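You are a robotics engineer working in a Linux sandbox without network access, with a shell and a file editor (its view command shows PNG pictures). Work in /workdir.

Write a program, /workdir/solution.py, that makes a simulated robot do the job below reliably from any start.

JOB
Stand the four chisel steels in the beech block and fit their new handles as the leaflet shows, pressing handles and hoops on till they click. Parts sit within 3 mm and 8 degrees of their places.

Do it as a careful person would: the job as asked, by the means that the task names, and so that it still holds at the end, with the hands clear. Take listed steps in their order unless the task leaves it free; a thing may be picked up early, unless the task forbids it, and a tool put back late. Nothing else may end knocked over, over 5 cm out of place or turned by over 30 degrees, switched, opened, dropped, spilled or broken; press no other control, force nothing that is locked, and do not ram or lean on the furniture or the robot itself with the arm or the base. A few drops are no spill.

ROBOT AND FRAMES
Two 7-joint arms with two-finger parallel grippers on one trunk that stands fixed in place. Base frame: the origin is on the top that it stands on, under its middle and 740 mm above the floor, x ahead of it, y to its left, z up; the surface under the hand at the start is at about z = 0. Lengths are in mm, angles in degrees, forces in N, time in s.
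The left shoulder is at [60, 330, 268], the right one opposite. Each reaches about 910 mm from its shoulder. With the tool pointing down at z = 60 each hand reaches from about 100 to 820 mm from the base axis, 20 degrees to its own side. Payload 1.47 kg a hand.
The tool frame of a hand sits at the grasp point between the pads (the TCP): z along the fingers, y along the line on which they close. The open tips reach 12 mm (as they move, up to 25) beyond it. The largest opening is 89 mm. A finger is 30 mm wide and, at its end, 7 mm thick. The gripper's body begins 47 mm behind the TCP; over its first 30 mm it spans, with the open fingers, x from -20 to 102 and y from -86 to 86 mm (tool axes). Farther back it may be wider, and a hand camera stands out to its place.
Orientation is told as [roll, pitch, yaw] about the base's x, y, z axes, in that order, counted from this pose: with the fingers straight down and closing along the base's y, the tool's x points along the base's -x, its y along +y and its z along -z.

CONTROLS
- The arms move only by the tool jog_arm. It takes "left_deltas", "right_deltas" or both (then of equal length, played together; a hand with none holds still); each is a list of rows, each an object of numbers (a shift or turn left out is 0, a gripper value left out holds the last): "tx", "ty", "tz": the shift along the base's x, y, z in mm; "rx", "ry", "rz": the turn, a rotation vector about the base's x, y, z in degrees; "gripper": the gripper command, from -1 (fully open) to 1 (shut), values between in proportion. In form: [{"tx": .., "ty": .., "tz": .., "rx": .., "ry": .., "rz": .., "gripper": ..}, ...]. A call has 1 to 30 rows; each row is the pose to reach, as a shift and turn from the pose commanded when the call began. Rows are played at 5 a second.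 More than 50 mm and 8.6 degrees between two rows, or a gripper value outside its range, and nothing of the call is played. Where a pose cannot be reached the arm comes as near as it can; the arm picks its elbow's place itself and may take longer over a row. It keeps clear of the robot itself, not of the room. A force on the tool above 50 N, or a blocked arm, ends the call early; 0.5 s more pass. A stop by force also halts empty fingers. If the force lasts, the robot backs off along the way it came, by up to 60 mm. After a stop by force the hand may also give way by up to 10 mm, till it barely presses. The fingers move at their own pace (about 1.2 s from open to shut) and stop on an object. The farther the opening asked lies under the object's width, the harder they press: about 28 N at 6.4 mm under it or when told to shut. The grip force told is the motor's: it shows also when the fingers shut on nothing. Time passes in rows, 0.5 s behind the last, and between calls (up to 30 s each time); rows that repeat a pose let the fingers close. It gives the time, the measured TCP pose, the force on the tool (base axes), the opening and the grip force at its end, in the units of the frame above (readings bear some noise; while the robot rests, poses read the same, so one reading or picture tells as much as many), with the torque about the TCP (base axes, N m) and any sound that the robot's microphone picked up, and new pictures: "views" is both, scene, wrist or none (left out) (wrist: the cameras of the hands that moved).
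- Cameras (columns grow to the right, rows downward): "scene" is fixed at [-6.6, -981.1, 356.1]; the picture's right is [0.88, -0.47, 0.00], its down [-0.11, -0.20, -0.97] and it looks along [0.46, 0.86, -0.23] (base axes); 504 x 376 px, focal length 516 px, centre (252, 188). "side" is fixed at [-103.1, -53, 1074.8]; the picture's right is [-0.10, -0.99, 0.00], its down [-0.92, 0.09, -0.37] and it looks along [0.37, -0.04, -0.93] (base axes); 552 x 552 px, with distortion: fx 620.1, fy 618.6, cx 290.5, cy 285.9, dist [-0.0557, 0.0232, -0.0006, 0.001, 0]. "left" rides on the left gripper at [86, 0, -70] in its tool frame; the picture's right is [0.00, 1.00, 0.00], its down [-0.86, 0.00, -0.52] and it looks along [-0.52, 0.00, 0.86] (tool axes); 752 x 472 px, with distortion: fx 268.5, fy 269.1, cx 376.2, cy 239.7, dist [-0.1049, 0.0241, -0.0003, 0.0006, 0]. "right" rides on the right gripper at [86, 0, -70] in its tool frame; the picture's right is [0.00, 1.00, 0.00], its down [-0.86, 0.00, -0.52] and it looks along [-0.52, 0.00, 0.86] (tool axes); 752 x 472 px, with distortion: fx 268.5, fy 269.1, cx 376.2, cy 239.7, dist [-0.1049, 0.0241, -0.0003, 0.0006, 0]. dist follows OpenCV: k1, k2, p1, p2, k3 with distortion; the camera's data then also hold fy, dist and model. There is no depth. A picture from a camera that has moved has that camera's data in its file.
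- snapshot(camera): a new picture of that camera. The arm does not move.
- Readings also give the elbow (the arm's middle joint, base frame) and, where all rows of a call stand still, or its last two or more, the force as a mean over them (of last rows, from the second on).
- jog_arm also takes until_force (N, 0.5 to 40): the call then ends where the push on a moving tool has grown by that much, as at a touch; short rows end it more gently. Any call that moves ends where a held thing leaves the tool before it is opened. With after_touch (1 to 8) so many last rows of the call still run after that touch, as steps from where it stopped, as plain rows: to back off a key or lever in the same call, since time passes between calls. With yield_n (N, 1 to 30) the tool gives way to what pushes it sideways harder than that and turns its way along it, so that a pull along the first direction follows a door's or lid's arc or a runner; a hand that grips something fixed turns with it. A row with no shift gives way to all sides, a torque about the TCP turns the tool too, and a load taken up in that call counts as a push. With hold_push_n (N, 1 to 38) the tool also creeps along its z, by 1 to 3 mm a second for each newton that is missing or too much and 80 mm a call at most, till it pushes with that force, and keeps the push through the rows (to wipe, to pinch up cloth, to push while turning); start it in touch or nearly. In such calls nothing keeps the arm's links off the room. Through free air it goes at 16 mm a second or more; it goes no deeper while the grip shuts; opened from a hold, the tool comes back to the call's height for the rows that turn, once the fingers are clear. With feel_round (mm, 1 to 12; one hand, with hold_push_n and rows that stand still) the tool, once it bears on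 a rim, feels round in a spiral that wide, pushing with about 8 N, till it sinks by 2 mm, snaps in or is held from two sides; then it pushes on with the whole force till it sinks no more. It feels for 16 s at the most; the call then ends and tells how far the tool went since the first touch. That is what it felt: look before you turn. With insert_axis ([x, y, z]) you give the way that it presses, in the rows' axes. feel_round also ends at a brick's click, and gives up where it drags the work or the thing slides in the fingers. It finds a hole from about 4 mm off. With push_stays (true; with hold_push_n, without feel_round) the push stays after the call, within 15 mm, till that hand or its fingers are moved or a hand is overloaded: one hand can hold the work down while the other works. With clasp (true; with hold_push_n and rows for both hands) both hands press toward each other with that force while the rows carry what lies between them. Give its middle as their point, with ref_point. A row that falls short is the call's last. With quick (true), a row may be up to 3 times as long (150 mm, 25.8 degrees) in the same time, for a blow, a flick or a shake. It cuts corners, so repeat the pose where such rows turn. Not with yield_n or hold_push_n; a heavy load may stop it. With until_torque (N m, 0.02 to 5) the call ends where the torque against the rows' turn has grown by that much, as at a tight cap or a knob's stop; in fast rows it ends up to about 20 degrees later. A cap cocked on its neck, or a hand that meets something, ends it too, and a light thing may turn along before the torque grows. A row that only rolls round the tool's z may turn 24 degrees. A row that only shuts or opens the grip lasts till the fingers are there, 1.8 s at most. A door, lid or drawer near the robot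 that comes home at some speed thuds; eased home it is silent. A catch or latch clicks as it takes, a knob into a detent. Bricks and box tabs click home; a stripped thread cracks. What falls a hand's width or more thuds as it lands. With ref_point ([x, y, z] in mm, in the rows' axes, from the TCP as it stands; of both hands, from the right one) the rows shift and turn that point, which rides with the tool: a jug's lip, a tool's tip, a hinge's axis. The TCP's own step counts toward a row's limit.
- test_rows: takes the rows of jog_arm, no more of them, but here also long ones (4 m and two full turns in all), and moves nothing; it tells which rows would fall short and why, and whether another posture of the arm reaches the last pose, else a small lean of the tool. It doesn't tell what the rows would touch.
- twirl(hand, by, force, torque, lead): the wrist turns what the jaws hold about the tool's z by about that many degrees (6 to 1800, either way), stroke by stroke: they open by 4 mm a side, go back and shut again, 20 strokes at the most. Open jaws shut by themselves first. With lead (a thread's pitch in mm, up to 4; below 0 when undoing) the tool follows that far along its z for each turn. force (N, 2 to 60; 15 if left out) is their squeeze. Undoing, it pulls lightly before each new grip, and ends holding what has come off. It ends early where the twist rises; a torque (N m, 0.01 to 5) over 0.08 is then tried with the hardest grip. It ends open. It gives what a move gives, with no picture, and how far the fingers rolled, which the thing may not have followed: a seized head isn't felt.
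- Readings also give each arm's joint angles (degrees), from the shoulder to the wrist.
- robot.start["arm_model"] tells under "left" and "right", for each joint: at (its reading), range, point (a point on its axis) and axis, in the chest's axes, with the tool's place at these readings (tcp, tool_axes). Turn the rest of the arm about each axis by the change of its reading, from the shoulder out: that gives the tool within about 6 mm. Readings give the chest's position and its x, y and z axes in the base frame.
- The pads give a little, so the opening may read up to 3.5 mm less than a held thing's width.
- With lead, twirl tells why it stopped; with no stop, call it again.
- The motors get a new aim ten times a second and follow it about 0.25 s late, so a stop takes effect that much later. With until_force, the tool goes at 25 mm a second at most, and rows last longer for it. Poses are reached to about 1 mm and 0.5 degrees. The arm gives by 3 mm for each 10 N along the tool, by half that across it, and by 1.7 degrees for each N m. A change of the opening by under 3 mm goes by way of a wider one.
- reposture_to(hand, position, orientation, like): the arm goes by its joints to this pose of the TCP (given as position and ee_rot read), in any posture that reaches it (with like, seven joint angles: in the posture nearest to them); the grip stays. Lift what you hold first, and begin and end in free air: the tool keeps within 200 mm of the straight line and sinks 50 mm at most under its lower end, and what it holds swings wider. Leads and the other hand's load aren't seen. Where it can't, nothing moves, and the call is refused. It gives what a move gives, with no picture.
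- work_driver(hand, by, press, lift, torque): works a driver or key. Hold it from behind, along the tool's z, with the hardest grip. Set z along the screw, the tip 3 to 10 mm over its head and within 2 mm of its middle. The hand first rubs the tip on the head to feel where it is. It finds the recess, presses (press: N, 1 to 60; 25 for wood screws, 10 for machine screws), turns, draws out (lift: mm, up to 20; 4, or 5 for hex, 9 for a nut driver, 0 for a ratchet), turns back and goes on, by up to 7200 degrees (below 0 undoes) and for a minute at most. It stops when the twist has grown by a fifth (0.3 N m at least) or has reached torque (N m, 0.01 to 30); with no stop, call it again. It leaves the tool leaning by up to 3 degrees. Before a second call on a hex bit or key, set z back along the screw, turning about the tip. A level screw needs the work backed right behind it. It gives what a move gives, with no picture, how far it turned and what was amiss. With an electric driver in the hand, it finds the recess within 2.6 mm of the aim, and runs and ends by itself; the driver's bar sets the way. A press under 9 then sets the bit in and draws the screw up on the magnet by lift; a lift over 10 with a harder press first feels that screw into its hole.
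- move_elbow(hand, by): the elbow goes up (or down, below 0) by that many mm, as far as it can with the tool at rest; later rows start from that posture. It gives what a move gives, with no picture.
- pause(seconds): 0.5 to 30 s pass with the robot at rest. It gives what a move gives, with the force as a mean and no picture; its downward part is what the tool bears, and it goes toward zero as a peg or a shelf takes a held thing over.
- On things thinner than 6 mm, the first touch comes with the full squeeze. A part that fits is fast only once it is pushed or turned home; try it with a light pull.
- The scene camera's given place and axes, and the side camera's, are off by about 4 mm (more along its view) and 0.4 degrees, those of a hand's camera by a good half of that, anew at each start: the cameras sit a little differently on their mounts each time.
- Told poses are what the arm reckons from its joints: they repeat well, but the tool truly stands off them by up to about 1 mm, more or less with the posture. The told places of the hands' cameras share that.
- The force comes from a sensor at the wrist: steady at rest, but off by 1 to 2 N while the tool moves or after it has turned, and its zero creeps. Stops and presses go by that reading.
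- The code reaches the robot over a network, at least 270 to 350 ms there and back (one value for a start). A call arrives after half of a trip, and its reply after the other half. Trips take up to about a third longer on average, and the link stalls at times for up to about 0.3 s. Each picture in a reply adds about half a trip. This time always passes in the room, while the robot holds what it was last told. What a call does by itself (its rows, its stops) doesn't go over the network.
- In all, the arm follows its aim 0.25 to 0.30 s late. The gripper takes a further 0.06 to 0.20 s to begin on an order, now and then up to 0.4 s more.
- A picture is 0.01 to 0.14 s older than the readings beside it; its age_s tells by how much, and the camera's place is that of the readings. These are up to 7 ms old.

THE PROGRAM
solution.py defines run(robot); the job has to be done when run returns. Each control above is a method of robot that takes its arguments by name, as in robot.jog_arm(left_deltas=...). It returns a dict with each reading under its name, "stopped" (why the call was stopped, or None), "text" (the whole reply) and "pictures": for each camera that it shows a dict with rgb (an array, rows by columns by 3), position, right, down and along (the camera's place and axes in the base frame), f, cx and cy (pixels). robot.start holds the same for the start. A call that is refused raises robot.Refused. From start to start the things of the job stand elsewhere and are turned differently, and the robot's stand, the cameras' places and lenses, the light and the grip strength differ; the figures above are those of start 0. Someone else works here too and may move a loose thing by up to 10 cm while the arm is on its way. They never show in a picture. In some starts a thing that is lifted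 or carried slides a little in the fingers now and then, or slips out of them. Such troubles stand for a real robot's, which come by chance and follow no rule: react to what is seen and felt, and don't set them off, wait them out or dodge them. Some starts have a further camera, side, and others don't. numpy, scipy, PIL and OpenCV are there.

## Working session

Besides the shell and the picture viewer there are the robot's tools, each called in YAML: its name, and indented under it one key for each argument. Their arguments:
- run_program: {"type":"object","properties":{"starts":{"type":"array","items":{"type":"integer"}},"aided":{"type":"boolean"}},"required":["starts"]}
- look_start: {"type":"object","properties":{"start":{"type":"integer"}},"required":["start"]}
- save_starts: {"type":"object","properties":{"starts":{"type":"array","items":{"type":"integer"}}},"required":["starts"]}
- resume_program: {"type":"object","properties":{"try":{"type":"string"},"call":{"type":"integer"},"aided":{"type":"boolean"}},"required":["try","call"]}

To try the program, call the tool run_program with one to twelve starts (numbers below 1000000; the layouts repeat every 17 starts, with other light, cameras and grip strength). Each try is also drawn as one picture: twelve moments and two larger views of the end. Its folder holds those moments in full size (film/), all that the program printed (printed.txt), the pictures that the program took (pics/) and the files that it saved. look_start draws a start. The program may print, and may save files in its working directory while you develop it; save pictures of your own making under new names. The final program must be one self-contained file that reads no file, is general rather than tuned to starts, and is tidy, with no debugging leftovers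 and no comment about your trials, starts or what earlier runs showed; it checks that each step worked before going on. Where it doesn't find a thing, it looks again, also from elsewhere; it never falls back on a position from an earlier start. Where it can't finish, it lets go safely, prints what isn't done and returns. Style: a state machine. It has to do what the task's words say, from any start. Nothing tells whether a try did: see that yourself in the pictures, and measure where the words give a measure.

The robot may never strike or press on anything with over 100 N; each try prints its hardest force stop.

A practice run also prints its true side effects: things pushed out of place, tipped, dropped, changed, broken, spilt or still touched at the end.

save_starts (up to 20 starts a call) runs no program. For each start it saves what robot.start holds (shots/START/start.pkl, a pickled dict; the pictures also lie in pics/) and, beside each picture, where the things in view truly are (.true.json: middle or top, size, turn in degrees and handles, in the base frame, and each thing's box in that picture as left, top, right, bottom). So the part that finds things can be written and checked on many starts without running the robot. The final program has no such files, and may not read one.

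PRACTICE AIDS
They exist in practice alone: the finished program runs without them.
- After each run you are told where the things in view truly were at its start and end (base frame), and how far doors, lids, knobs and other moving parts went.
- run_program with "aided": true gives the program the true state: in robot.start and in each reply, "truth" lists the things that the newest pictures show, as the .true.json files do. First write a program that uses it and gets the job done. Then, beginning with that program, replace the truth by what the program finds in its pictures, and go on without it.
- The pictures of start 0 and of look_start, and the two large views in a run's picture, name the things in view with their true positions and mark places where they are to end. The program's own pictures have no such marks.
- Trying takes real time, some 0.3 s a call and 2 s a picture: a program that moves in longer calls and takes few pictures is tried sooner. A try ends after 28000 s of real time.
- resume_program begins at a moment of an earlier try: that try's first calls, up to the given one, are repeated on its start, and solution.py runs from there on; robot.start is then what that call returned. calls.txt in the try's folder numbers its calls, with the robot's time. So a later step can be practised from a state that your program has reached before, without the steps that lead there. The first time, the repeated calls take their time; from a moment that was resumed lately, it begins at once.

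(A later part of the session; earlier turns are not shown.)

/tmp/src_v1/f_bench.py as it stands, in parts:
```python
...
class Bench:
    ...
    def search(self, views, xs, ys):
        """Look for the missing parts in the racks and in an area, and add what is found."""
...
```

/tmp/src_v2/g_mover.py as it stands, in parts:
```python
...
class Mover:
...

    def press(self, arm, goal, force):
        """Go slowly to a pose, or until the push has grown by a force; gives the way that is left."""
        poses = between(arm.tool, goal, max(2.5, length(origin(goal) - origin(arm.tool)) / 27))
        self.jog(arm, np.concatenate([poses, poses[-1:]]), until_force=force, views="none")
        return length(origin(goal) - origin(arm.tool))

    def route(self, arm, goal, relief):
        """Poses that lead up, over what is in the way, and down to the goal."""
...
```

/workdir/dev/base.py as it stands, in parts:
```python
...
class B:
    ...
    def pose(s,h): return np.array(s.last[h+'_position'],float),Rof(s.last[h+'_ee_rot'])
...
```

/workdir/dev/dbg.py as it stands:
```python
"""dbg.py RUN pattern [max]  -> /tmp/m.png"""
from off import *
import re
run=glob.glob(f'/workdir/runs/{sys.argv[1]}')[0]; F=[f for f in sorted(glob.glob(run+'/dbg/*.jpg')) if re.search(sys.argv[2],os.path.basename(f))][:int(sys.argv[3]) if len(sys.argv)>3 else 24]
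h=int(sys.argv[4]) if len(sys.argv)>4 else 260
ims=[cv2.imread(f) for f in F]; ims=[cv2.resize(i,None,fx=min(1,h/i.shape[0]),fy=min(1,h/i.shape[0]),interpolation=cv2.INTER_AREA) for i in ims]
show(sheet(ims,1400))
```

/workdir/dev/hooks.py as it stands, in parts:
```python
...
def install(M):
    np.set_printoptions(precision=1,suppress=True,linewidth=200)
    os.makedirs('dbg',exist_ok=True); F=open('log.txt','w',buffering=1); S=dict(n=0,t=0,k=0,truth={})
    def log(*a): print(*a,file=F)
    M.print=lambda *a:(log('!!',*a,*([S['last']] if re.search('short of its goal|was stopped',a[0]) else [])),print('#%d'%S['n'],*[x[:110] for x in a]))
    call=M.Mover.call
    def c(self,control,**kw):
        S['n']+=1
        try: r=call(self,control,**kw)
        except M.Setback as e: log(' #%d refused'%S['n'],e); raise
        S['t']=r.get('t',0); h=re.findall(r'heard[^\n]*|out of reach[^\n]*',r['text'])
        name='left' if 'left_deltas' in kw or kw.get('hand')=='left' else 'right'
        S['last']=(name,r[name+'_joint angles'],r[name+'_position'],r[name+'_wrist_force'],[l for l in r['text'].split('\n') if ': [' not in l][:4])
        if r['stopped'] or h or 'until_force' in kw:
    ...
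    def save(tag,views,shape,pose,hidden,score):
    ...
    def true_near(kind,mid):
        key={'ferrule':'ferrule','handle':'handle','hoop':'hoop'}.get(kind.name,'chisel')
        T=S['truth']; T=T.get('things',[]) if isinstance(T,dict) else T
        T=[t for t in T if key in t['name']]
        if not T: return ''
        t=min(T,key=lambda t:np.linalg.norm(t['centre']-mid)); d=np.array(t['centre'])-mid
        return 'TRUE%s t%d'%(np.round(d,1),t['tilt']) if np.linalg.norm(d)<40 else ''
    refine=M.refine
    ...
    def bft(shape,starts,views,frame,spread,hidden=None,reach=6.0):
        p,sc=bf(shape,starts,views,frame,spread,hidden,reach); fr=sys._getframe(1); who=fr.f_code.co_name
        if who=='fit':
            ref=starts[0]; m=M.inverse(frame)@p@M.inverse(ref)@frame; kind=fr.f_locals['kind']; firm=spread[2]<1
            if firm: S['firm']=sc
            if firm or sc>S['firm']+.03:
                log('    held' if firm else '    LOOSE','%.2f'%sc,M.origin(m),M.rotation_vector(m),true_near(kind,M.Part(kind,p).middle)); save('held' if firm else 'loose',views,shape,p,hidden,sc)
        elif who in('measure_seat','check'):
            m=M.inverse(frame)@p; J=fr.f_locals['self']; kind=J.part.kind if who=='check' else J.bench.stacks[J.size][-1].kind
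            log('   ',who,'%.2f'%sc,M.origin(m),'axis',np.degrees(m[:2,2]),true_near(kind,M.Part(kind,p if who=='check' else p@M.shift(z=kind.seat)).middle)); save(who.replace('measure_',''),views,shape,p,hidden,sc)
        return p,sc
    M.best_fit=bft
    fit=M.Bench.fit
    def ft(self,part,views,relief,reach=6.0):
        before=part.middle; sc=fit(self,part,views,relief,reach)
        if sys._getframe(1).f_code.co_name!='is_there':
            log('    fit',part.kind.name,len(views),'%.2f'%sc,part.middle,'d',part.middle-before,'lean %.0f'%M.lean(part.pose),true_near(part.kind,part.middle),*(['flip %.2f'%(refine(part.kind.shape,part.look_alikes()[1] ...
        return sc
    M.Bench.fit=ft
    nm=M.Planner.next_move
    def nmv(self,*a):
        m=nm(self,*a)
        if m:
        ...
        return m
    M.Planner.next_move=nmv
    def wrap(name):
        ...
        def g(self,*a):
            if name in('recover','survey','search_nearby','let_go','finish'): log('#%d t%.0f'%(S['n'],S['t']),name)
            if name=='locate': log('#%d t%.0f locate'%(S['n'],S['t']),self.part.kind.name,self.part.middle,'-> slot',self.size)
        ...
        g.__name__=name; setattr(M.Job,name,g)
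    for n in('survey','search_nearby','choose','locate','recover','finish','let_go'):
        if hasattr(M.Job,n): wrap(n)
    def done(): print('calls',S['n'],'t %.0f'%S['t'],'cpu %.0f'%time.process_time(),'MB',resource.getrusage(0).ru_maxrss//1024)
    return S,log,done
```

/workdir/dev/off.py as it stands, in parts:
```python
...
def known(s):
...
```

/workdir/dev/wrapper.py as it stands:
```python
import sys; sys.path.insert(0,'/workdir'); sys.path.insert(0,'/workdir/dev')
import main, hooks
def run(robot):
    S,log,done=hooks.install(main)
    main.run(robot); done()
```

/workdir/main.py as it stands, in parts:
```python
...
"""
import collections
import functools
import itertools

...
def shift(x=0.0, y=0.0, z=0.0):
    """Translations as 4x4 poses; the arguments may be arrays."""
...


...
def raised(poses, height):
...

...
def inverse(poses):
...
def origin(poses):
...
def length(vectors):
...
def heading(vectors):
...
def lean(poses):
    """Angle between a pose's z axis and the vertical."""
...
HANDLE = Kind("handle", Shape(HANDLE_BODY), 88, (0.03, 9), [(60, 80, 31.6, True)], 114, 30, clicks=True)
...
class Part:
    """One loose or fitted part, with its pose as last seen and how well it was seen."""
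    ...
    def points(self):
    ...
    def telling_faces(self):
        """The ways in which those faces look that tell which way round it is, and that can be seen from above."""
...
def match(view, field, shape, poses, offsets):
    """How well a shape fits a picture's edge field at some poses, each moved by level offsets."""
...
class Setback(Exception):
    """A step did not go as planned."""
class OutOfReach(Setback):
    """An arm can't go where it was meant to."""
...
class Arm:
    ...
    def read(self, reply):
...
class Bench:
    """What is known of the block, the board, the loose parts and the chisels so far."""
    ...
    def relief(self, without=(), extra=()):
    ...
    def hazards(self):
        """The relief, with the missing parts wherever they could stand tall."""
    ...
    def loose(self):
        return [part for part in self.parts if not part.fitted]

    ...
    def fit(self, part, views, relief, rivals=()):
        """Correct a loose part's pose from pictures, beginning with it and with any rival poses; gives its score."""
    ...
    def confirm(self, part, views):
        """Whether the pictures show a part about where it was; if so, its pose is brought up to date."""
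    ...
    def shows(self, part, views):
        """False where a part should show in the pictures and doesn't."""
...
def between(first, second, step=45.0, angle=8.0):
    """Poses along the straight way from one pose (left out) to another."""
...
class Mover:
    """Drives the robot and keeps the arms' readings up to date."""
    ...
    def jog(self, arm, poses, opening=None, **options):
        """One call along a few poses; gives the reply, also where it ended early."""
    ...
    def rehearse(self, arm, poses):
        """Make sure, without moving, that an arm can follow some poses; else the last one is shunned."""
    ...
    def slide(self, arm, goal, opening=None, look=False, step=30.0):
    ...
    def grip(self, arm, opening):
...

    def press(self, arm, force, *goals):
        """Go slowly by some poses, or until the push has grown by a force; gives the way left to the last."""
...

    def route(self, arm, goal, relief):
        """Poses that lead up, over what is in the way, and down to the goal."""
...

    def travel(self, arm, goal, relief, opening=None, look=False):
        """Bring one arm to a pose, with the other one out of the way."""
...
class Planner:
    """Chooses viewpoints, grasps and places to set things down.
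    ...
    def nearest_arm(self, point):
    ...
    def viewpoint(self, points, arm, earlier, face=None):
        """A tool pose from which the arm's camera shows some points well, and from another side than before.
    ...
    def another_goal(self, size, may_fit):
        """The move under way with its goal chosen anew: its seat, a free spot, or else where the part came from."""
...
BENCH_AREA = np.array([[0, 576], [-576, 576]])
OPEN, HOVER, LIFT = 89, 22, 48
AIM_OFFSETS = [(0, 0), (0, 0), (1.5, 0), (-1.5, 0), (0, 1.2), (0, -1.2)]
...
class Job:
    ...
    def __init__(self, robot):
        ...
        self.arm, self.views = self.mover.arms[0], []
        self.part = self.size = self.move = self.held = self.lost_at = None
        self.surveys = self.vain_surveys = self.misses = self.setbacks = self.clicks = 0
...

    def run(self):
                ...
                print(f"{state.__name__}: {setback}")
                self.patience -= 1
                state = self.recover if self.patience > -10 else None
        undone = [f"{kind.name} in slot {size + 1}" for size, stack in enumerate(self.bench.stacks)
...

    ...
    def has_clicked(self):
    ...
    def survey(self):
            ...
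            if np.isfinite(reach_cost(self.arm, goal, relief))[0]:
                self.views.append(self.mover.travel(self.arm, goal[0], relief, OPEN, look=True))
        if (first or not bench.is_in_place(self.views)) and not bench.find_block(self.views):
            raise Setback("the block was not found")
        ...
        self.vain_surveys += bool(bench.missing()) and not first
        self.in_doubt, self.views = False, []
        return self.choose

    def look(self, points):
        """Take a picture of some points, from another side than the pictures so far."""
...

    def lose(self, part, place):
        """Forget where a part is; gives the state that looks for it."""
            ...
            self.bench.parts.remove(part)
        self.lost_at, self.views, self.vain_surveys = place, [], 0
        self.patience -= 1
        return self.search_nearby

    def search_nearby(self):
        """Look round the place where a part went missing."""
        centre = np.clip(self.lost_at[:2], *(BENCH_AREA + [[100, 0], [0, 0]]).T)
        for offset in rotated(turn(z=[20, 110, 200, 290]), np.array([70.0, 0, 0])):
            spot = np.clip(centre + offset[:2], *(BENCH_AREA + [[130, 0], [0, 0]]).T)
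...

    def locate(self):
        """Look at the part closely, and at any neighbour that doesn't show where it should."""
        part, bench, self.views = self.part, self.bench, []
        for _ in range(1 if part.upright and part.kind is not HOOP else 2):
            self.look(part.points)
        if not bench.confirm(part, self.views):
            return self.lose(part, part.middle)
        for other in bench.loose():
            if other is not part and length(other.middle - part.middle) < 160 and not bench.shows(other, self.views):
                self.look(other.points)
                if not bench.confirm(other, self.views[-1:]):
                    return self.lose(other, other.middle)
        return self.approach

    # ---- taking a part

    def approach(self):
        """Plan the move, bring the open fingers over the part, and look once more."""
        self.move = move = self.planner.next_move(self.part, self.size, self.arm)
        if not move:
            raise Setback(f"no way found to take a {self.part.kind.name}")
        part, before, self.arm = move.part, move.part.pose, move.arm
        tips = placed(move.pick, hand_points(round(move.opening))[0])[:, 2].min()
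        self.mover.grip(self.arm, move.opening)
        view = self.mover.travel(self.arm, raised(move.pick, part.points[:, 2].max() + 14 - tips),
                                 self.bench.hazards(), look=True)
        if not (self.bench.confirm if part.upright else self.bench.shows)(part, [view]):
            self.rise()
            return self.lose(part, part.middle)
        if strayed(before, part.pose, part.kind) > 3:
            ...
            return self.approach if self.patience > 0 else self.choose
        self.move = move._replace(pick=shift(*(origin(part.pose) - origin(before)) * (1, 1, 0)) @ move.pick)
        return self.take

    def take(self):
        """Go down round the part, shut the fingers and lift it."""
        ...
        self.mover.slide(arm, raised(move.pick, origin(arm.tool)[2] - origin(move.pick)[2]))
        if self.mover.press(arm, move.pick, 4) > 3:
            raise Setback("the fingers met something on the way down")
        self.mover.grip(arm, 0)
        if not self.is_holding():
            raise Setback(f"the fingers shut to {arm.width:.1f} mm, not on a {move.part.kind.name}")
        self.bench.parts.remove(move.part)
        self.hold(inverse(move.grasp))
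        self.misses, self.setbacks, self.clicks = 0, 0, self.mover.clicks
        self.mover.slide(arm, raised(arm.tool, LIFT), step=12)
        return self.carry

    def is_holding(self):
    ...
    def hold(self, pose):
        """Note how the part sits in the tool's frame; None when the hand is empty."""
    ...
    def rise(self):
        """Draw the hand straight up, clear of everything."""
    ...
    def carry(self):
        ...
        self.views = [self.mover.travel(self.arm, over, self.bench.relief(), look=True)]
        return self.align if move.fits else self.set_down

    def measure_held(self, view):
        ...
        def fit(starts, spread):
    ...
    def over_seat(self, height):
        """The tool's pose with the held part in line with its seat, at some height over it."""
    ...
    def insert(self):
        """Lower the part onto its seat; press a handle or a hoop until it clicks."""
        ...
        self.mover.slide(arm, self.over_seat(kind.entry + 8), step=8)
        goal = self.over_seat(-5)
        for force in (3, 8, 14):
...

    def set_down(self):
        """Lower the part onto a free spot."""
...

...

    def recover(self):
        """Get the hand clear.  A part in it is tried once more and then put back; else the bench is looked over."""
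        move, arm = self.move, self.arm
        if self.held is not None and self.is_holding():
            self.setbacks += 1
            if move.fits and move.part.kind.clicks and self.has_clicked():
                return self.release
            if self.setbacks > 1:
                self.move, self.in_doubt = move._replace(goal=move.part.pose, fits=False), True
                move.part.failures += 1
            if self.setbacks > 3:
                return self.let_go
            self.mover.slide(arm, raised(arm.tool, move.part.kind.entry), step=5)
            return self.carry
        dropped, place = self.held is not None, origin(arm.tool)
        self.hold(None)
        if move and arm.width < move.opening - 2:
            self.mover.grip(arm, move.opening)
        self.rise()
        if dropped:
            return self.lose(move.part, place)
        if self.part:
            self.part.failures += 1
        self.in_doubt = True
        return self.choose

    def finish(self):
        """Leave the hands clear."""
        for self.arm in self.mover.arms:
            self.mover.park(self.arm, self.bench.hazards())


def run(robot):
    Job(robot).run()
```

```bash
cd /workdir; python3 - <<'E'
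def sub(fn,a,b,n=1):
    s=open(fn).read(); assert s.count(a)>=1,(fn,a); assert n==0 or s.count(a)==n,(fn,a,s.count(a)); open(fn,'w').write(s.replace(a,b))
def cut(fn,a,b,new):
    s=open(fn).read(); i=s.index(a); j=s.index(b,i) if b else len(s); open(fn,'w').write(s[:i]+new+s[j:])
f='src/g_mover.py'
cut(f,'    def press(','    def route(','''    def press(self, arm, goal, force):
        """Go slowly to a pose, or until the push has grown by a force; gives the way that is left."""
        poses = between(arm.tool, goal, max(2.5, length(origin(goal) - origin(arm.tool)) / 27))
        self.jog(arm, np.concatenate([poses, poses[-1:]]), until_force=force, views="none")
        return length(origin(goal) - origin(arm.tool))

''')
f='src/i_job.py'
sub(f,'self.held = self.lost_at = None','self.held = self.lost_at = self.setback = None')
sub(f,'''                self.patience -= 1
                state = self.recover''','''                self.setback, self.patience = setback, self.patience - 1
                state = self.recover''')
sub(f,'''                self.views.append(self.mover.travel(self.arm, goal[0], relief, OPEN, look=True))
''','''                with contextlib.suppress(OutOfReach):
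                    self.views.append(self.mover.travel(self.arm, goal[0], relief, OPEN, look=True))
''')
sub('src/a_head.py','import collections\n','import collections\nimport contextlib\n')
cut(f,'    def look(self','    def lose(','''    def look(self, points, face=None):
        """Take a picture of some points from another side than so far; of a face that looks some way, a close one."""
        self.arm = self.planner.nearest_arm(points.mean(0))
        for _ in range(3):
            goal = self.planner.viewpoint(points, self.arm, self.views, face)
            with contextlib.suppress(OutOfReach):
                return self.views.append(self.mover.travel(self.arm, goal, self.bench.hazards(), OPEN, look=True))
        raise OutOfReach("no viewpoint is within reach")

''')
cut(f,'    def locate(self','    # ---- taking a part','''    def locate(self):
        """Look at the part, and at any neighbour that doesn't show where it should."""
        part, bench, self.views = self.part, self.bench, []
        self.look(part.points)
        if not bench.confirm(part, self.views):
            self.look(part.points)
            if not bench.confirm(part, self.views):
                return self.lose(part, part.middle)
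        for other in bench.loose():
            if other is not part and length(other.middle - part.middle) < 160 and not bench.shows(other, self.views):
                self.look(other.points)
                if not bench.confirm(other, self.views[-1:]):
                    return self.lose(other, other.middle)
        return self.inspect if part.kind.is_ring or not part.upright else self.approach

    def inspect(self):
        """Look closely at how the part lies, and which way round it is."""
        part, bench = self.part, self.bench
        if part.kind is HANDLE:
            self.look(part.points)
        else:
            for face in part.telling_faces():
                self.look(part.points[part.kind.points[:, 2] < 80], face)
        if not bench.confirm(part, self.views):
            return self.lose(part, part.middle)
        bench.orient(part, self.views)
        return self.approach

''')
sub(f,'''        self.move = move._replace(pick=shift(*(origin(part.pose) - origin(before)) * (1, 1, 0)) @ move.pick)
        return self.take
''','''        self.move = move._replace(pick=shift(*(origin(part.pose) - origin(before)) * (1, 1, 0)) @ move.pick)
        self.mover.rehearse(self.arm, between(self.arm.tool, self.move.pick))
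        return self.take
''')
sub(f,'''        if self.mover.press(arm, move.pick, 4) > 3:
            raise Setback("the fingers met something on the way down")
        self.mover.grip(arm, 0)
        if not self.is_holding():
            raise Setback(f"the fingers shut to {arm.width:.1f} mm, not on a {move.part.kind.name}")
''','''        if self.mover.press(arm, move.pick, 4) < 3:
            self.mover.grip(arm, 0)
        if not self.is_holding():
            arm.shunned.append(move.pick)
            raise Setback(f"the fingers did not get hold of the {move.part.kind.name}")
''')
sub(f,'''        return self.align if move.fits else self.set_down
''','''        self.mover.rehearse(self.arm, between(over, move.goal @ inverse(self.held)))
        return self.align if move.fits else self.set_down

    def choose_goal(self, may_fit=True):
        """Choose anew where and how the part in the hand is to go."""
        self.move = Planner(self.bench, self.mover.arms, self.move).another_goal(self.size, may_fit)
        return self.carry
''')
cut(f,'        goal = self.over_seat(-5)','    def set_down','''        goal = self.over_seat(-OVERSHOOT)
        for force in (3, 8, 14):
            left = self.mover.press(arm, goal, force) - OVERSHOOT
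            if not self.is_holding():
                raise Setback(f"the {kind.name} has left the fingers")
            if self.has_clicked() if kind.clicks else left < 5:
                return self.release
            if left > kind.entry - 3:
                break
        print(f"the {kind.name} stopped {left:.0f} mm short of its seat")
        self.misses += 1
        if self.misses % len(AIM_OFFSETS) == 0:
            raise Setback(f"the {kind.name} won't go on")
        self.mover.slide(arm, self.over_seat(kind.entry + HOVER), step=5)
        if not kind.is_steel:
            arm.shunned.append(arm.tool)
        return self.choose_goal

''')
sub(f,'OPEN, HOVER, LIFT = 89, 22, 48','OPEN, HOVER, LIFT, OVERSHOOT = 89, 22, 48, 7')
cut(f,'    def recover(self','    def finish(','''    def recover(self):
        """Get the hand clear, and go on from what is then known."""
        move, arm, is_reach = self.move, self.arm, isinstance(self.setback, OutOfReach)
        if self.held is not None and self.is_holding():
            return self.try_again
        dropped, place = self.held is not None, origin(arm.tool)
        self.hold(None)
        if move and move.arm is arm and arm.width < move.opening - 2:
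            self.mover.grip(arm, move.opening)
        self.rise()
        if dropped:
            return self.lose(move.part, place)
        if self.part:
            self.part.failures += 1
        if is_reach:
            return self.choose
        self.in_doubt |= self.lost_at is not None or not self.part
        self.lost_at = place
        return self.choose if self.in_doubt else self.search_nearby

    def try_again(self):
        """Try the part in the hand twice more, from other sides; then put it down and look over the bench."""
        move, arm = self.move, self.arm
        self.setbacks += 1
        if move.fits and move.part.kind.clicks and self.has_clicked():
            return self.release
        if self.setbacks > 5:
            return self.let_go
        if not move.part.kind.is_steel:
            arm.shunned.append(move.goal @ move.grasp)
        self.mover.slide(arm, raised(arm.tool, move.part.kind.entry), step=5)
        if self.setbacks > 2:
            self.in_doubt = True
            move.part.failures += 1
        return self.choose_goal(may_fit=self.setbacks <= 2)

''')
sub(f,'''        self.lost_at, self.views, self.vain_surveys = place, [], 0
''','''        self.lost_at, self.vain_surveys = place, 0
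''')
sub(f,'''        centre = np.clip(self.lost_at[:2], *(BENCH_AREA + [[100, 0], [0, 0]]).T)
''','''        centre, self.views = np.clip(self.lost_at[:2], *(BENCH_AREA + [[100, 0], [0, 0]]).T), []
''')
sub(f,'''        self.misses, self.setbacks, self.clicks = 0, 0, self.mover.clicks
''','''        self.misses, self.setbacks, self.clicks, self.lost_at = 0, 0, self.mover.clicks, None
''')
sub(f,'''        self.in_doubt, self.views = False, []
''','''        self.in_doubt, self.lost_at, self.views = False, None, []
''')
sub(f,'''        part.fitted''','''        part.fitted''',0) if False else None

# ---- hooks
f='dev/hooks.py'
cut(f,'    M.print=','    call=M.Mover.call','''    class Abort(BaseException): pass
    S.update(Abort=Abort,said=[],rec=[])
    def pr(*a):
        log('!!',*a,*([S['last']] if re.search('short of its goal|was stopped',a[0]) else [])); S['said'].append(re.sub(r'\\d+ mm short','',a[0])[:45])
        if len(S['said'])<=5 or re.match('All|Not',a[0]): print('#%d'%S['n'],a[0][:80])
        if S['said'].count(S['said'][-1])>=8 or len(S['said'])>24: raise Abort()
    M.print=pr
    reh=M.Mover.rehearse
    def rh(self,arm,poses):
        try: reh(self,arm,poses)
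        except M.Setback: log('    REHEARSAL failed',arm.name,M.origin(poses[-1]),S['verdict'][S['verdict'].find('('):][:120],arm.joints); raise
    M.Mover.rehearse=rh
    init=M.Mover.__init__
    class Proxy:
        def __init__(s,r): s.r=r
        def __getattr__(s,k): return getattr(s.r,k)
        def test_rows(s,**kw):
            S['n']+=1; S['verdict']='(refused'; r=s.r.test_rows(**kw); S['verdict']=r['text']; return r
    M.Mover.__init__=lambda self,robot:init(self,Proxy(robot))
    def record(tag,kind,pose,views,**more):
        S['rec'].append(dict(tag=tag,n=S['n'],kind=kind.name,pose=pose,truth=S['truth'],views=[(v.arm.name,M.origin(v.told),v.tool,v.width,v.arm.mount) for v in views],**more))
''')
sub(f,"""return 'TRUE%s t%d'%(np.round(d,1),t['tilt']) if""","""return 'TRUE%s t%d'%(np.round(d,1),t['tilt'])+(' y%d'%t['yaw'] if kind.is_steel else '') if""")
sub(f,"""true_near(kind,M.Part(kind,p).middle)); save('held'""","""true_near(kind,M.Part(kind,p).middle),*(['my y%.0f'%(M.heading(p[:3,0])-90)] if kind.is_steel else [])); record('held' if firm else 'loose',kind,p,views,start=starts[0],frame=frame); save('held'""")
sub(f,"""; save(who.replace('measure_',''),views,shape,p,hidden,sc)
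        return p,sc
    M.best_fit""","""; record(who,kind,p,views,frame=frame); save(who.replace('measure_',''),views,shape,p,hidden,sc)
        return p,sc
    M.best_fit""")
cut(f,'    def ft(','    nm=M.Planner','''    def ft(self,part,views,relief,rivals=()):
        before=part.middle; sc=fit(self,part,views,relief,rivals)
        if sys._getframe(1).f_code.co_name=='confirm':
            log('    fit',part.kind.name,len(views),'%.2f'%sc,part.middle,'d',part.middle-before,'lean %.0f'%M.lean(part.pose),true_near(part.kind,part.middle),*(['my y%.0f'%(M.heading(part.pose[:3,0])-90)] if part.kind.is_steel and part.upright else [])); save('fit',views,part.kind.shape,part.pose,relief.hides,sc)
        return sc
    M.Bench.fit=ft
    ori=M.Bench.orient
    def orient(self,part,views):
        l,c=M.lean(part.pose),part.conviction; ax=part.pose[:3,0 if part.kind.is_steel else 2]; ori(self,part,views)
        log('    orient',part.kind.name,'lean %.0f'%M.lean(part.pose),'FLIPPED' if ax@part.pose[:3,0 if part.kind.is_steel else 2]<0 else '','conv %.2f -> %.2f'%(c,part.conviction),true_near(part.kind,part.middle)); record('orient',part.kind,part.pose,views)
    M.Bench.orient=orient
''')
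sub(f,"    def done(): print(","    def done():\n        pickle.dump(S['rec'],open('dbg/rec.pkl','wb')); print(len(S['said'])-1,'troubles',")
sub(f,"'finish','let_go')","'finish','let_go','try_again')")
sub(f,"'let_go','finish')","'let_go','finish','try_again')")
open('solution.py','w').write('''import sys; sys.path.insert(0,'/workdir'); sys.path.insert(0,'/workdir/dev')
import main, hooks
def run(robot):
    S,log,done=hooks.install(main)
    try: main.run(robot)
    except S['Abort']: print('ABORTED')
    finally: done()
''')
E
cp solution.py dev/wrapper.py; bash dev/build.sh; python3 -c "import main"; python3 -m pyflakes main.py 2>/dev/null
```

```text
(no output)
```

run_program:
  starts: [3,5]
  aided: true

```text
start 3: the program ran to its end; ended at 1478 s after 661 calls; force stops 0; side effects: none; picture: runs/018_start3/film.png
truly, at the start (base frame, mm): narrow chisel steel middle [469.0, 235.0, 88.0], turned -90.0 degrees; brass ferrule middle [526.0, 243.0, 14.0], turned -76.0 degrees; medium chisel steel middle [389.0, 315.0, 88.0], turned -90.0 degrees; brass ferrule middle [217.0, 329.0, 20.0], turned 4.0 degrees; wide chisel steel middle [469.0, 315.0, 88.0], turned -90.0 degrees; brass ferrule middle [427.0, 365.0, 20.0], turned 178.0 degrees; broadest chisel steel middle [249.0, 96.0, 20.0], turned -148.0 degrees; brass ferrule middle [491.0, 109.0, 20.0], turned 115.0 degrees; ash handle middle [443.0, -261.0, 69.0], turned -43.0 degrees; steel hoop middle [251.0, -444.0, 6.0], turned 114.0 degrees; boxwood handle middle [218.0, -109.0, 69.0], turned -164.0 degrees; steel hoop middle [398.0, -429.0, 6.0], turned 4.0 degrees; stained handle middle [293.0, -238.0, 69.0], turned -29.0 degrees; steel hoop middle [461.0, -85.0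, 18.0], turned 143.0 degrees; walnut handle middle [472.0, -371.0, 69.0], turned -118.0 degrees; steel hoop middle [463.0, -142.0, 18.0], turned 94.0 degrees
truly, at the end (base frame, mm): narrow chisel steel middle [336.0, 117.0, 100.0], turned -90.0 degrees; brass ferrule middle [333.0, -117.0, 148.0], turned -28.0 degrees; medium chisel steel middle [336.0, 39.0, 100.0], turned -90.0 degrees; brass ferrule middle [338.0, -40.0, 148.0], turned -56.0 degrees; wide chisel steel middle [336.0, -39.0, 100.0], turned -90.0 degrees; brass ferrule middle [338.0, 117.0, 148.0], turned 133.0 degrees; broadest chisel steel middle [334.0, -117.0, 100.0], turned -90.0 degrees; brass ferrule middle [338.0, 39.0, 148.0], turned 99.0 degrees; ash handle middle [339.0, 117.0, 199.0], turned 0.0 degrees; steel hoop middle [341.0, -39.0, 249.0], turned 130.0 degrees; boxwood handle middle [339.0, 39.0, 200.0], turned -179.0 degrees; steel hoop middle [331.0, -117.0, 249.0], turned -99.0 degrees; stained handle middle [339.0, -39.0, 199.0], turned -14.0 degrees; steel hoop middle [340.0, 39.0, 249.0], turned -21.0 degrees; walnut handle middle [332.0, -117.0, 200.0], turned 61.0 degrees; steel hoop middle [341.0, 117.0, 249.0], turned -56.0 degrees
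#372 carry: the right arm was stopped: stopped in row 12 (right hand): the held thing
#374 a handle is not where it was
#433 carry: the right arm was stopped: stopped in row 30 (right hand): the held thing
#435 a handle is not where it was
#489 align: slot 1 doesn't show as it should
#661 All four chisels are fitted.
13 troubles calls 661 t 1478 cpu 90 MB 231

start 5: the program ran to its end; ended at 1260 s after 571 calls; force stops 0; side effects: none; picture: runs/018_start5/film.png
truly, at the start (base frame, mm): narrow chisel steel middle [469.0, 135.0, 88.0], turned -90.0 degrees; brass ferrule middle [393.0, 281.0, 20.0], turned 178.0 degrees; medium chisel steel middle [389.0, 215.0, 88.0], turned -90.0 degrees; brass ferrule middle [271.0, 305.0, 12.0], turned -1.0 degrees; wide chisel steel middle [469.0, 215.0, 88.0], turned -90.0 degrees; brass ferrule middle [288.0, 92.0, 20.0], turned 154.0 degrees; broadest chisel steel middle [234.0, -37.0, 16.0], turned -51.0 degrees; brass ferrule middle [171.0, 44.0, 8.0], turned 8.0 degrees; ash handle middle [157.0, -128.0, 15.0], turned 79.0 degrees; steel hoop middle [249.0, -366.0, 18.0], turned 14.0 degrees; boxwood handle middle [424.0, -391.0, 69.0], turned -143.0 degrees; steel hoop middle [152.0, -225.0, 6.0], turned 19.0 degrees; stained handle middle [430.0, -182.0, 69.0], turned 146.0 degrees; steel hoop middle [470.0, -485.0, 18.0], turned -37.0 degrees; walnut handle middle [225.0, -481.0, 69.0], turned -178.0 degrees; steel hoop middle [181.0, -311.0, 6.0], turned 58.0 degrees
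truly, at the end (base frame, mm): narrow chisel steel middle [337.0, 18.0, 100.0], turned -90.0 degrees; brass ferrule middle [338.0, -140.0, 148.0], turned 134.0 degrees; medium chisel steel middle [337.0, -61.0, 100.0], turned -90.0 degrees; brass ferrule middle [338.0, -216.0, 148.0], turned 166.0 degrees; wide chisel steel middle [337.0, -139.0, 100.0], turned -90.0 degrees; brass ferrule middle [338.0, 18.0, 148.0], turned 151.0 degrees; broadest chisel steel middle [337.0, -217.0, 100.0], turned -90.0 degrees; brass ferrule middle [338.0, -61.0, 148.0], turned 22.0 degrees; ash handle middle [340.0, 18.0, 199.0], turned 43.0 degrees; steel hoop middle [341.0, -61.0, 249.0], turned 74.0 degrees; boxwood handle middle [340.0, -61.0, 199.0], turned -98.0 degrees; steel hoop middle [341.0, -139.0, 249.0], turned 5.0 degrees; stained handle middle [340.0, -139.0, 199.0], turned 161.0 degrees; steel hoop middle [341.0, -217.0, 249.0], turned 8.0 degrees; walnut handle middle [339.0, -217.0, 199.0], turned -164.0 degrees; steel hoop middle [341.0, 18.0, 249.0], turned 101.0 degrees
#571 All four chisels are fitted.
0 troubles calls 571 t 1260 cpu 78 MB 222
```

```bash
cd /workdir/runs; grep -hE 'orient' 018_start[35]/log.txt | cut -c5-100; grep -hE '(held|LOOSE).*my y' 018_start[35]/log.txt | cut -c5-120; awk '/^#3[4-9][0-9] |^#4[0-9][0-9] |^#5[0-2][0-9] /{f=1} /^#5[3-9][0-9] /{f=0} f' 018_start3/log.txt | cut -c1-170 | sed 's/jog_arm //' | grep -v is_in_place | head -90
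```

```text
orient 30 mm steel lean 88  conv 0.00 -> 0.03 TRUE[2.5 0.3 0.8] t89 y-148
orient 30 mm steel lean 89  conv 0.03 -> 0.06 TRUE[-0.   1.   2.6] t86 y165
orient 30 mm steel lean 86 FLIPPED conv 0.06 -> 0.01 TRUE[ 1.1  1.5 -0.5] t86 y180
orient 30 mm steel lean 89 FLIPPED conv 0.01 -> 0.04 TRUE[-0.5  0.9  3.3] t86 y164
orient 30 mm steel lean 86  conv 0.04 -> 0.03 TRUE[ 1.2  0.8 -0.2] t86 y-180
orient ferrule lean 0  conv 0.00 -> 0.36 TRUE[1.5 0.5 0.2] t0
orient ferrule lean 0  conv 0.00 -> 0.36 TRUE[1.7 1.  0.5] t0
orient ferrule lean 0  conv 0.00 -> 0.41 TRUE[1.7 0.9 0.5] t0
orient ferrule lean 38  conv 0.00 -> 0.30 TRUE[1.3 0.4 0.9] t39
orient ferrule lean 0  conv 0.30 -> 0.49 TRUE[2.6 0.6 0.6] t0
orient handle lean 87  conv 0.00 -> 0.20 TRUE[0.1 0.4 1.8] t88
orient handle lean 87  conv 0.00 -> 0.16 TRUE[2.1 1.5 0.6] t87
orient hoop lean 0  conv 0.00 -> 0.26 TRUE[-0.5  0.7  0.7] t0
orient hoop lean 0  conv 0.00 -> 0.20 TRUE[-0.8  1.1  0.6] t0
orient hoop lean 0  conv 0.00 -> 0.17 TRUE[-1.4  0.2 -0.3] t0
orient hoop lean 180 FLIPPED conv 0.00 -> 0.11 TRUE[-1.7  0.4 -0.3] t180
orient hoop lean 88  conv 0.11 -> 0.17 TRUE[0.2 0.7 1.4] t90
orient hoop lean 14  conv 0.17 -> 0.17 TRUE[0.  0.9 1.3] t0
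orient hoop lean 0  conv 0.17 -> 0.29 TRUE[0.1 0.4 0.7] t0
orient 30 mm steel lean 93  conv 0.00 -> 0.02 TRUE[-0.9  1.1  0.7] t94 y-51
orient 30 mm steel lean 86 FLIPPED conv 0.02 -> 0.15 TRUE[-0.7  0.4  0.7] t86 y-180
orient 30 mm steel lean 86  conv 0.15 -> 0.03 TRUE[-1.2 -0.   0.2] t86 y-165
orient 30 mm steel lean 86  conv 0.03 -> 0.15 TRUE[-0.9  0.2  0.7] t86 y-180
orient 30 mm steel lean 86  conv 0.15 -> 0.04 TRUE[-1.1  0.8  0.3] t86 y-165
orient 30 mm steel lean 86  conv 0.04 -> 0.19 TRUE[-0.6  0.5  0.6] t86 y-180
orient 30 mm steel lean 85  conv 0.19 -> 0.06 TRUE[-0.8  0.1  0.5] t86 y-165
orient 30 mm steel lean 86  conv 0.06 -> 0.00 TRUE[-0.6  0.6  1. ] t86 y-180
orient 30 mm steel lean 85 FLIPPED conv 0.00 -> 0.04 TRUE[-0.5  0.8  0.8] t86 y-165
orient ferrule lean 0  conv 0.00 -> 0.49 TRUE[0.3 1.1 0.9] t0
orient ferrule lean 0  conv 0.00 -> 0.41 TRUE[-0.   1.1 -0. ] t0
orient ferrule lean 0  conv 0.00 -> 0.38 TRUE[0.3 0.6 0.5] t0
orient ferrule lean 89  conv 0.00 -> 0.05 TRUE[0.3 1.4 0.6] t90
orient ferrule lean 180 FLIPPED conv 0.05 -> 0.33 TRUE[-0.1  1.4  0.7] t180
orient ferrule lean 89  conv 0.33 -> 0.33 TRUE[-0.   1.   0.7] t90
orient ferrule lean 0  conv 0.33 -> 0.54 TRUE[0.5 1.1 0.7] t0
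orient handle lean 87  conv 0.00 -> 0.05 TRUE[-1.   0.   1.1] t88
orient hoop lean 0  conv 0.00 -> 0.14 TRUE[-2.3  0.8 -0.3] t0
orient hoop lean 0  conv 0.00 -> 0.22 TRUE[0.3 0.4 1.3] t0
orient hoop lean 0  conv 0.00 -> 0.21 TRUE[-1.3 -0.3 -0.3] t0
orient hoop lean 0  conv 0.00 -> 0.10 TRUE[-0.4  0.8  1.2] t0
held 0.62 [0.9 0.4 0.1] [-0.1  1.4 -0.7] TRUE[0.9 0.2 1. ] t0 y-90 my y-90
held 0.70 [ 1.2  0.6 -0. ] [ 0.1 -0.2  0.3] TRUE[3.5 1.2 0.9] t0 y-89 my y-90
held 0.68 [ 0.1  0.5 -0. ] [-0.1 -0.2  0.9] TRUE[3.6 1.  1.4] t0 y-88 my y-89
held 0.66 [ 0.5  0.7 -0.2] [1.3 0.7 0.5] TRUE[-0.5 -1.   0.5] t86 y167 my y-189
held 0.58 [ 2.6  0.4 -0.3] [0.1 2.4 3.1] TRUE[-0.5  0.4 -0.2] t84 y180 my y-153
held 0.63 [-0.1  0.9  0.3] [-0.3  0.3  0.2] TRUE[ 1.8 -0.  -0.1] t86 y166 my y-14
held 0.56 [ 4.3  0.4 -0. ] [-0.2  1.   0.2] TRUE[-1.   1.6 -1.1] t83 y180 my y-177
held 0.69 [3.3 0.7 0.1] [-0.2 -1.7  0.9] TRUE[ 3.9  0.8 -0.1] t1 y-89 my y-89
held 0.69 [3.9 0.6 0.2] [-0.2 -1.8  0.9] TRUE[4.1 1.3 1. ] t0 y-90 my y-89
held 0.61 [-0.4  0.9  0.1] [-0.   0.4 -2.6] TRUE[1.3 0.7 1.8] t0 y-89 my y-92
held 0.61 [-1.5  0.9  0.1] [-0.2  0.8 -4.6] TRUE[0.8 1.1 1.2] t1 y-89 my y-95
held 0.67 [-0.5  1.1  0. ] [0.1 1.1 2.1] TRUE[1.4 1.8 0.7] t2 y-89 my y-88
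held 0.69 [-0.2  1.  -0.1] [0.1 1.1 1.4] TRUE[1.7 0.8 1.1] t1 y-90 my y-90
held 0.64 [-0.4  0.7 -0.1] [-0.   0.3  2.8] TRUE[-1.1  0.6  0.8] t87 y-179 my y-145
held 0.60 [-0.5 -0.5  0.3] [ 0.   0.3 -1.7] TRUE[-0.4  0.3  0.7] t86 y-165 my y-9
held 0.61 [-0.1 -0.6  0.3] [-0.   0.3  0.1] TRUE[-0.6  0.   0.2] t87 y-180 my y-1
held 0.62 [-0.2 -0.3  0.2] [-0.3  0.   0.5] TRUE[ 0.  -0.3  0.1] t86 y-165 my y22
held 0.55 [-0.6 -0.5  0.5] [0.  0.3 0.3] TRUE[-0.7  0.6 -0.5] t86 y-180 my y5
LOOSE 0.64 [ 0.1 -0.5  1.2] [ 0.1  0.3 -0.5] TRUE[-0.7 -0.1  0.1] t86 y-180 my y-7
held 0.65 [-0.1 -0.3  0. ] [-0.  -0.5 -3.6] TRUE[-0.3  0.   0.2] t86 y-165 my y-23
held 0.54 [-0.6 -0.2  0.6] [ 0.   0.7 -1.4] TRUE[-0.4  0.4 -0.5] t87 y-180 my y-23
LOOSE 0.64 [ 0.1 -0.2  1.4] [ 0.   0.8 -2.3] TRUE[-0.4 -0.5  0.1] t87 y-180 my y-35
held 0.55 [-1.3 -0.4  0.6] [-0.1  0.6  0.5] TRUE[-0.7  0.6 -0.4] t86 y-165 my y25
LOOSE 0.61 [-0.7 -0.4  1.2] [-0.   0.5 -0. ] TRUE[-0.6 -0.1  0.2] t86 y-165 my y16
held 0.73 [-0.8  0.5  0. ] [ 0.1 -0.3 -0.7] TRUE[-0.   0.5  0.6] t1 y-90 my y-91
#358 t805 locate handle [ 473.1 -371.1   68.5] -> slot 3
    fit handle 1 0.73 [ 472.2 -371.8   67.9] d [-0.9 -0.8 -0.7] lean 0 TRUE[-0.2  0.8  1.1] t0
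    plan handle right 0.1 fit +0 +0 w 31.6 47.6
    fit handle 1 0.62 [ 472.2 -372.2   67.9] d [ 0.  -0.3 -0. ] lean 0 TRUE[-0.2  1.2  1.1] t0
   #368 4  [ 471.  -375.    86.5] F [0.  0.4 0.3] w 47.7
   #372  STOP row 12: the held thing left the tool; the commande heard: thud [ 335.9 -119.5  269.4] F [-0.4  0.6  0.2] w 0.0
!! carry: the right arm was stopped: stopped in row 12 (right hand): the held thing left the tool; the commanded pose is now the measured one ('right', [-3.4, -30.7, 33.3
#372 t839 recover
!! a handle is not where it was
#374 t843 search_nearby
    found hoo(463,-141,0)0.77 hoo(461,-84,0)0.76 hoo(251,-444,0)0.75 hoo(399,-429,0)0.67 missing ['handle']
#385 t871 survey
    found hoo(463,-141,0)0.77 hoo(461,-84,0)0.76 hoo(251,-444,0)0.75 hoo(399,-429,0)0.67 han(436,-98,87)0.59 missing []
#419 t946 locate handle [436.8 -98.4  26.5] -> slot 3
    fit handle 1 0.68 [436.7 -98.6  24.9] d [-0.1 -0.2 -1.6] lean 87 TRUE[0.3 0.6 2.1] t88
    fit handle 2 0.69 [436.9 -98.4  25.2] d [0.2 0.2 0.4] lean 87 TRUE[0.1 0.4 1.8] t88
    orient handle lean 87  conv 0.00 -> 0.20 TRUE[0.1 0.4 1.8] t88
    plan handle right 13.9 PARK [474.5  75.1  24.7] -2 -1 w 31.6 47.6
   #429 4  [435.9 -89.1  51.4] F [0.1 0.  0.4] w 47.7
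   #433  STOP row 30: the held thing left the tool; the commande heard: thud [456.3  11.8 130.9] F [-0.6  0.2 -2.2] w 0.0
!! carry: the right arm was stopped: stopped in row 30 (right hand): the held thing left the tool; the commanded pose is now the measured one ('right', [10.7, 20.8, 33.4,
#433 t984 recover
!! a handle is not where it was
#435 t989 search_nearby
    found hoo(463,-141,0)0.77 hoo(461,-84,0)0.76 hoo(251,-444,0)0.75 hoo(399,-429,0)0.67 han(510,4,87)0.58 missing []
#449 t1032 locate handle [510.8   4.5  27.4] -> slot 3
    fit handle 1 0.74 [510.3   4.9  25.1] d [-0.5  0.4 -2.3] lean 87 TRUE[1.7 1.1 1.9] t87
    fit handle 2 0.69 [509.9   4.5  26.4] d [-0.4 -0.3  1.3] lean 87 TRUE[2.1 1.5 0.6] t87
    orient handle lean 87  conv 0.00 -> 0.16 TRUE[2.1 1.5 0.6] t87
    plan handle left 8.6 fit +27 -60 w 31.6 47.6
   #461 4  [507.4 -16.   49.1] F [0.  0.  0.1] w 47.1
    held 0.65 [ 1.6  0.9 -0.6] [ 0.6  0.4 -0. ] TRUE[ 1.6  0.9 -0.4] t0
    measure_seat 0.48 [  2.1  -0.4 -42.1] axis [-1.4 -0.4] TRUE[2.8 1.  0.7] t0
    held 0.65 [ 1.1  0.6 -0.6] [0.7 0.5 0. ] TRUE[ 1.1  1.5 -0.7] t1
    measure_seat 0.47 [  0.5  -0.2 -42. ] axis [-0.3 -0.3] TRUE[2.2 0.6 0.6] t0
   #469 3 STOP row 17:  heard: snap [ 353.9 -113.1  222.8] F [ 0.1  0.1 -1.4] w 30.4
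#471 t1092 locate hoop [ 463.3 -141.9   17.9] -> slot 0
    fit hoop 1 0.68 [ 463.4 -142.1   17.3] d [ 0.2 -0.2 -0.6] lean 0 TRUE[-0.4  0.1  0.7] t0
    fit hoop 2 0.74 [ 463.5 -142.7   17.3] d [ 0.  -0.5 -0. ] lean 0 TRUE[-0.5  0.7  0.7] t0
    orient hoop lean 0  conv 0.00 -> 0.26 TRUE[-0.5  0.7  0.7] t0
    plan hoop right 2.1 fit +0 +2 w 27.6 43.6
    fit hoop 1 0.76 [ 464.  -142.5   17.3] d [0.5 0.2 0. ] lean 0 TRUE[-1.   0.5  0.7] t0
   #484 4  [ 470.8 -144.4   38.5] F [0.  0.2 0. ] w 44.0
    held 0.49 [-0.  -0.5  0.1] [-0.1  0.4  0. ] TRUE[-1.4  0.2  1.1] t3
    measure_seat 0.30 [ -1.5   0.7 -42. ] axis [ 2.3 -0.5] TRUE[1.2 1.6 0.2] t2
!! align: slot 1 doesn't show as it should
#489 t1138 recover
#489 t1138 try_again
    held 0.59 [ 0.5 -0.1  0.1] [-0.2  0.6 -0. ] TRUE[-1.   1.   0.6] t3
    measure_seat 0.28 [ -1.6  -0.6 -42. ] axis [2.3 0.6] TRUE[ 1.2 -0.6  0.2] t2
!! align: slot 1 doesn't show as it should
#493 t1143 recover
#493 t1143 try_again
    held 0.63 [-0.3  0.6  0.1] [-0.   0.6 -0. ] TRUE[-0.6  0.9  1.3] t3
    LOOSE 0.67 [-0.6  0.6  0.5] [-0.1  0.5  0. ] TRUE[-0.7  0.6  0.9] t3
    measure_seat 0.37 [ -1.5   0.6 -42. ] axis [ 2.4 -0.8] TRUE[0.6 2.5 0.2] t2
    held 0.64 [-0.1  0.7  0.1] [ 0.   0.5 -0. ] TRUE[-0.1  1.2  0.5] t3
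    measure_seat 0.35 [ -1.1   0.9 -42. ] axis [ 2.2 -0.9] TRUE[0.8 2.5 0.2] t2
   #500 3 STOP row 5:  [338.7 106.3 283.1] F [0.1 0.  0. ] w 27.3
!! the hoop stopped 14 mm short of its seat
    held 0.71 [-0.3  0.9  0. ] [0.2 0.9 0. ] TRUE[0.7 0.9 1.4] t1
    measure_seat 0.38 [ -1.1   0.6 -42. ] axis [ 1.9 -0.4] TRUE[2.  1.4 0.2] t2
   #506 3 STOP row 12:  heard: snap [331.9 114.2 269.5] F [ 0.  -0.2 -0.3] w 27.3
#508 t1170 locate hoop [461.1 -84.8  18. ] -> slot 1
    fit hoop 1 0.74 [461.3 -84.6  17.6] d [ 0.2  0.3 -0.4] lean 28 TRUE[2.7 0.6 0.4] t0
    fit hoop 2 0.75 [464.8 -85.1  17.4] d [ 3.5 -0.5 -0.2] lean 0 TRUE[-0.8  1.1  0.6] t0
    fit hoop 2 0.75 [464.8 -85.1  17.4] d [ 0. -0. -0.] lean 0 TRUE[-0.8  1.1  0.6] t0
    orient hoop lean 0  conv 0.00 -> 0.20 TRUE[-0.8  1.1  0.6] t0
    plan hoop right 1.7 fit +0 +2 w 27.6 43.6
    fit hoop 1 0.74 [464.9 -85.1  17.4] d [0.1 0.  0. ] lean 0 TRUE[-0.9  1.1  0.6] t0
   #518 4  [467.3 -86.   39.8] F [-0.2  0.4  0. ] w 43.1
    held 0.59 [-1.  -0.3  0.1] [-0.3  0.2  0. ] TRUE[-0.2 -0.1 -0.2] t3
    measure_seat 0.32 [ -1.4  -0.4 -42. ] axis [2.1 0.4] TRUE[ 1.4 -0.1  0.3] t2
!! align: slot 2 doesn't show as it should
#523 t1198 recover
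#523 t1198 try_again
    held 0.70 [-0.5  0.4  0. ] [-0.   0.7 -0. ] TRUE[-0.7  0.5  0.4] t3
    measure_seat 0.28 [ -1.2  -0.4 -41.9] axis [2.3 0.6] TRUE[ 0.7 -0.7  0.3] t2
!! align: slot 2 doesn't show as it should
#527 t1204 recover
#527 t1204 try_again
    held 0.74 [-1.3  0.5 -0.1] [ 0.1 -0.1  0. ] TRUE[-0.6  0.2 -0.1] t4
    measure_seat 0.40 [ -1.2   0.4 -42. ] axis [ 2.1 -0.6] TRUE[1.4 2.  0.3] t2
    held 0.68 [-1.1  0.9 -0.1] [ 0.1 -0.1  0. ] TRUE[0.  0.  0.7] t2
    measure_seat 0.38 [ -1.5   1.2 -42. ] axis [ 2.2 -0.9] TRUE[1.3 2.2 0.3] t2
   #534 3 STOP row 6:  [338.6  33.5 283.6] F [-0.1 -0.4 -0.2] w 27.3
!! the hoop stopped 14 mm short of its seat
    held 0.63 [-1.3  0.7 -0.1] [-0.1  0.2  0. ] TRUE[-0.2  0.8 -0.2] t3
    LOOSE 0.76 [-0.4  0.7 -1. ] [-0.2  4.3 -0. ] TRUE[0.3 0.7 0.6] t3
    measure_seat 0.41 [ -1.2  -0.6 -42. ] axis [1.8 0.4] TRUE[2.  0.1 0.3] t2
```

```bash
cd /workdir; python3 dev/dbg.py 018_start3 '^(48|49|50|52|53|54).*(seat)' 10 400
```

```text
(no output)
```

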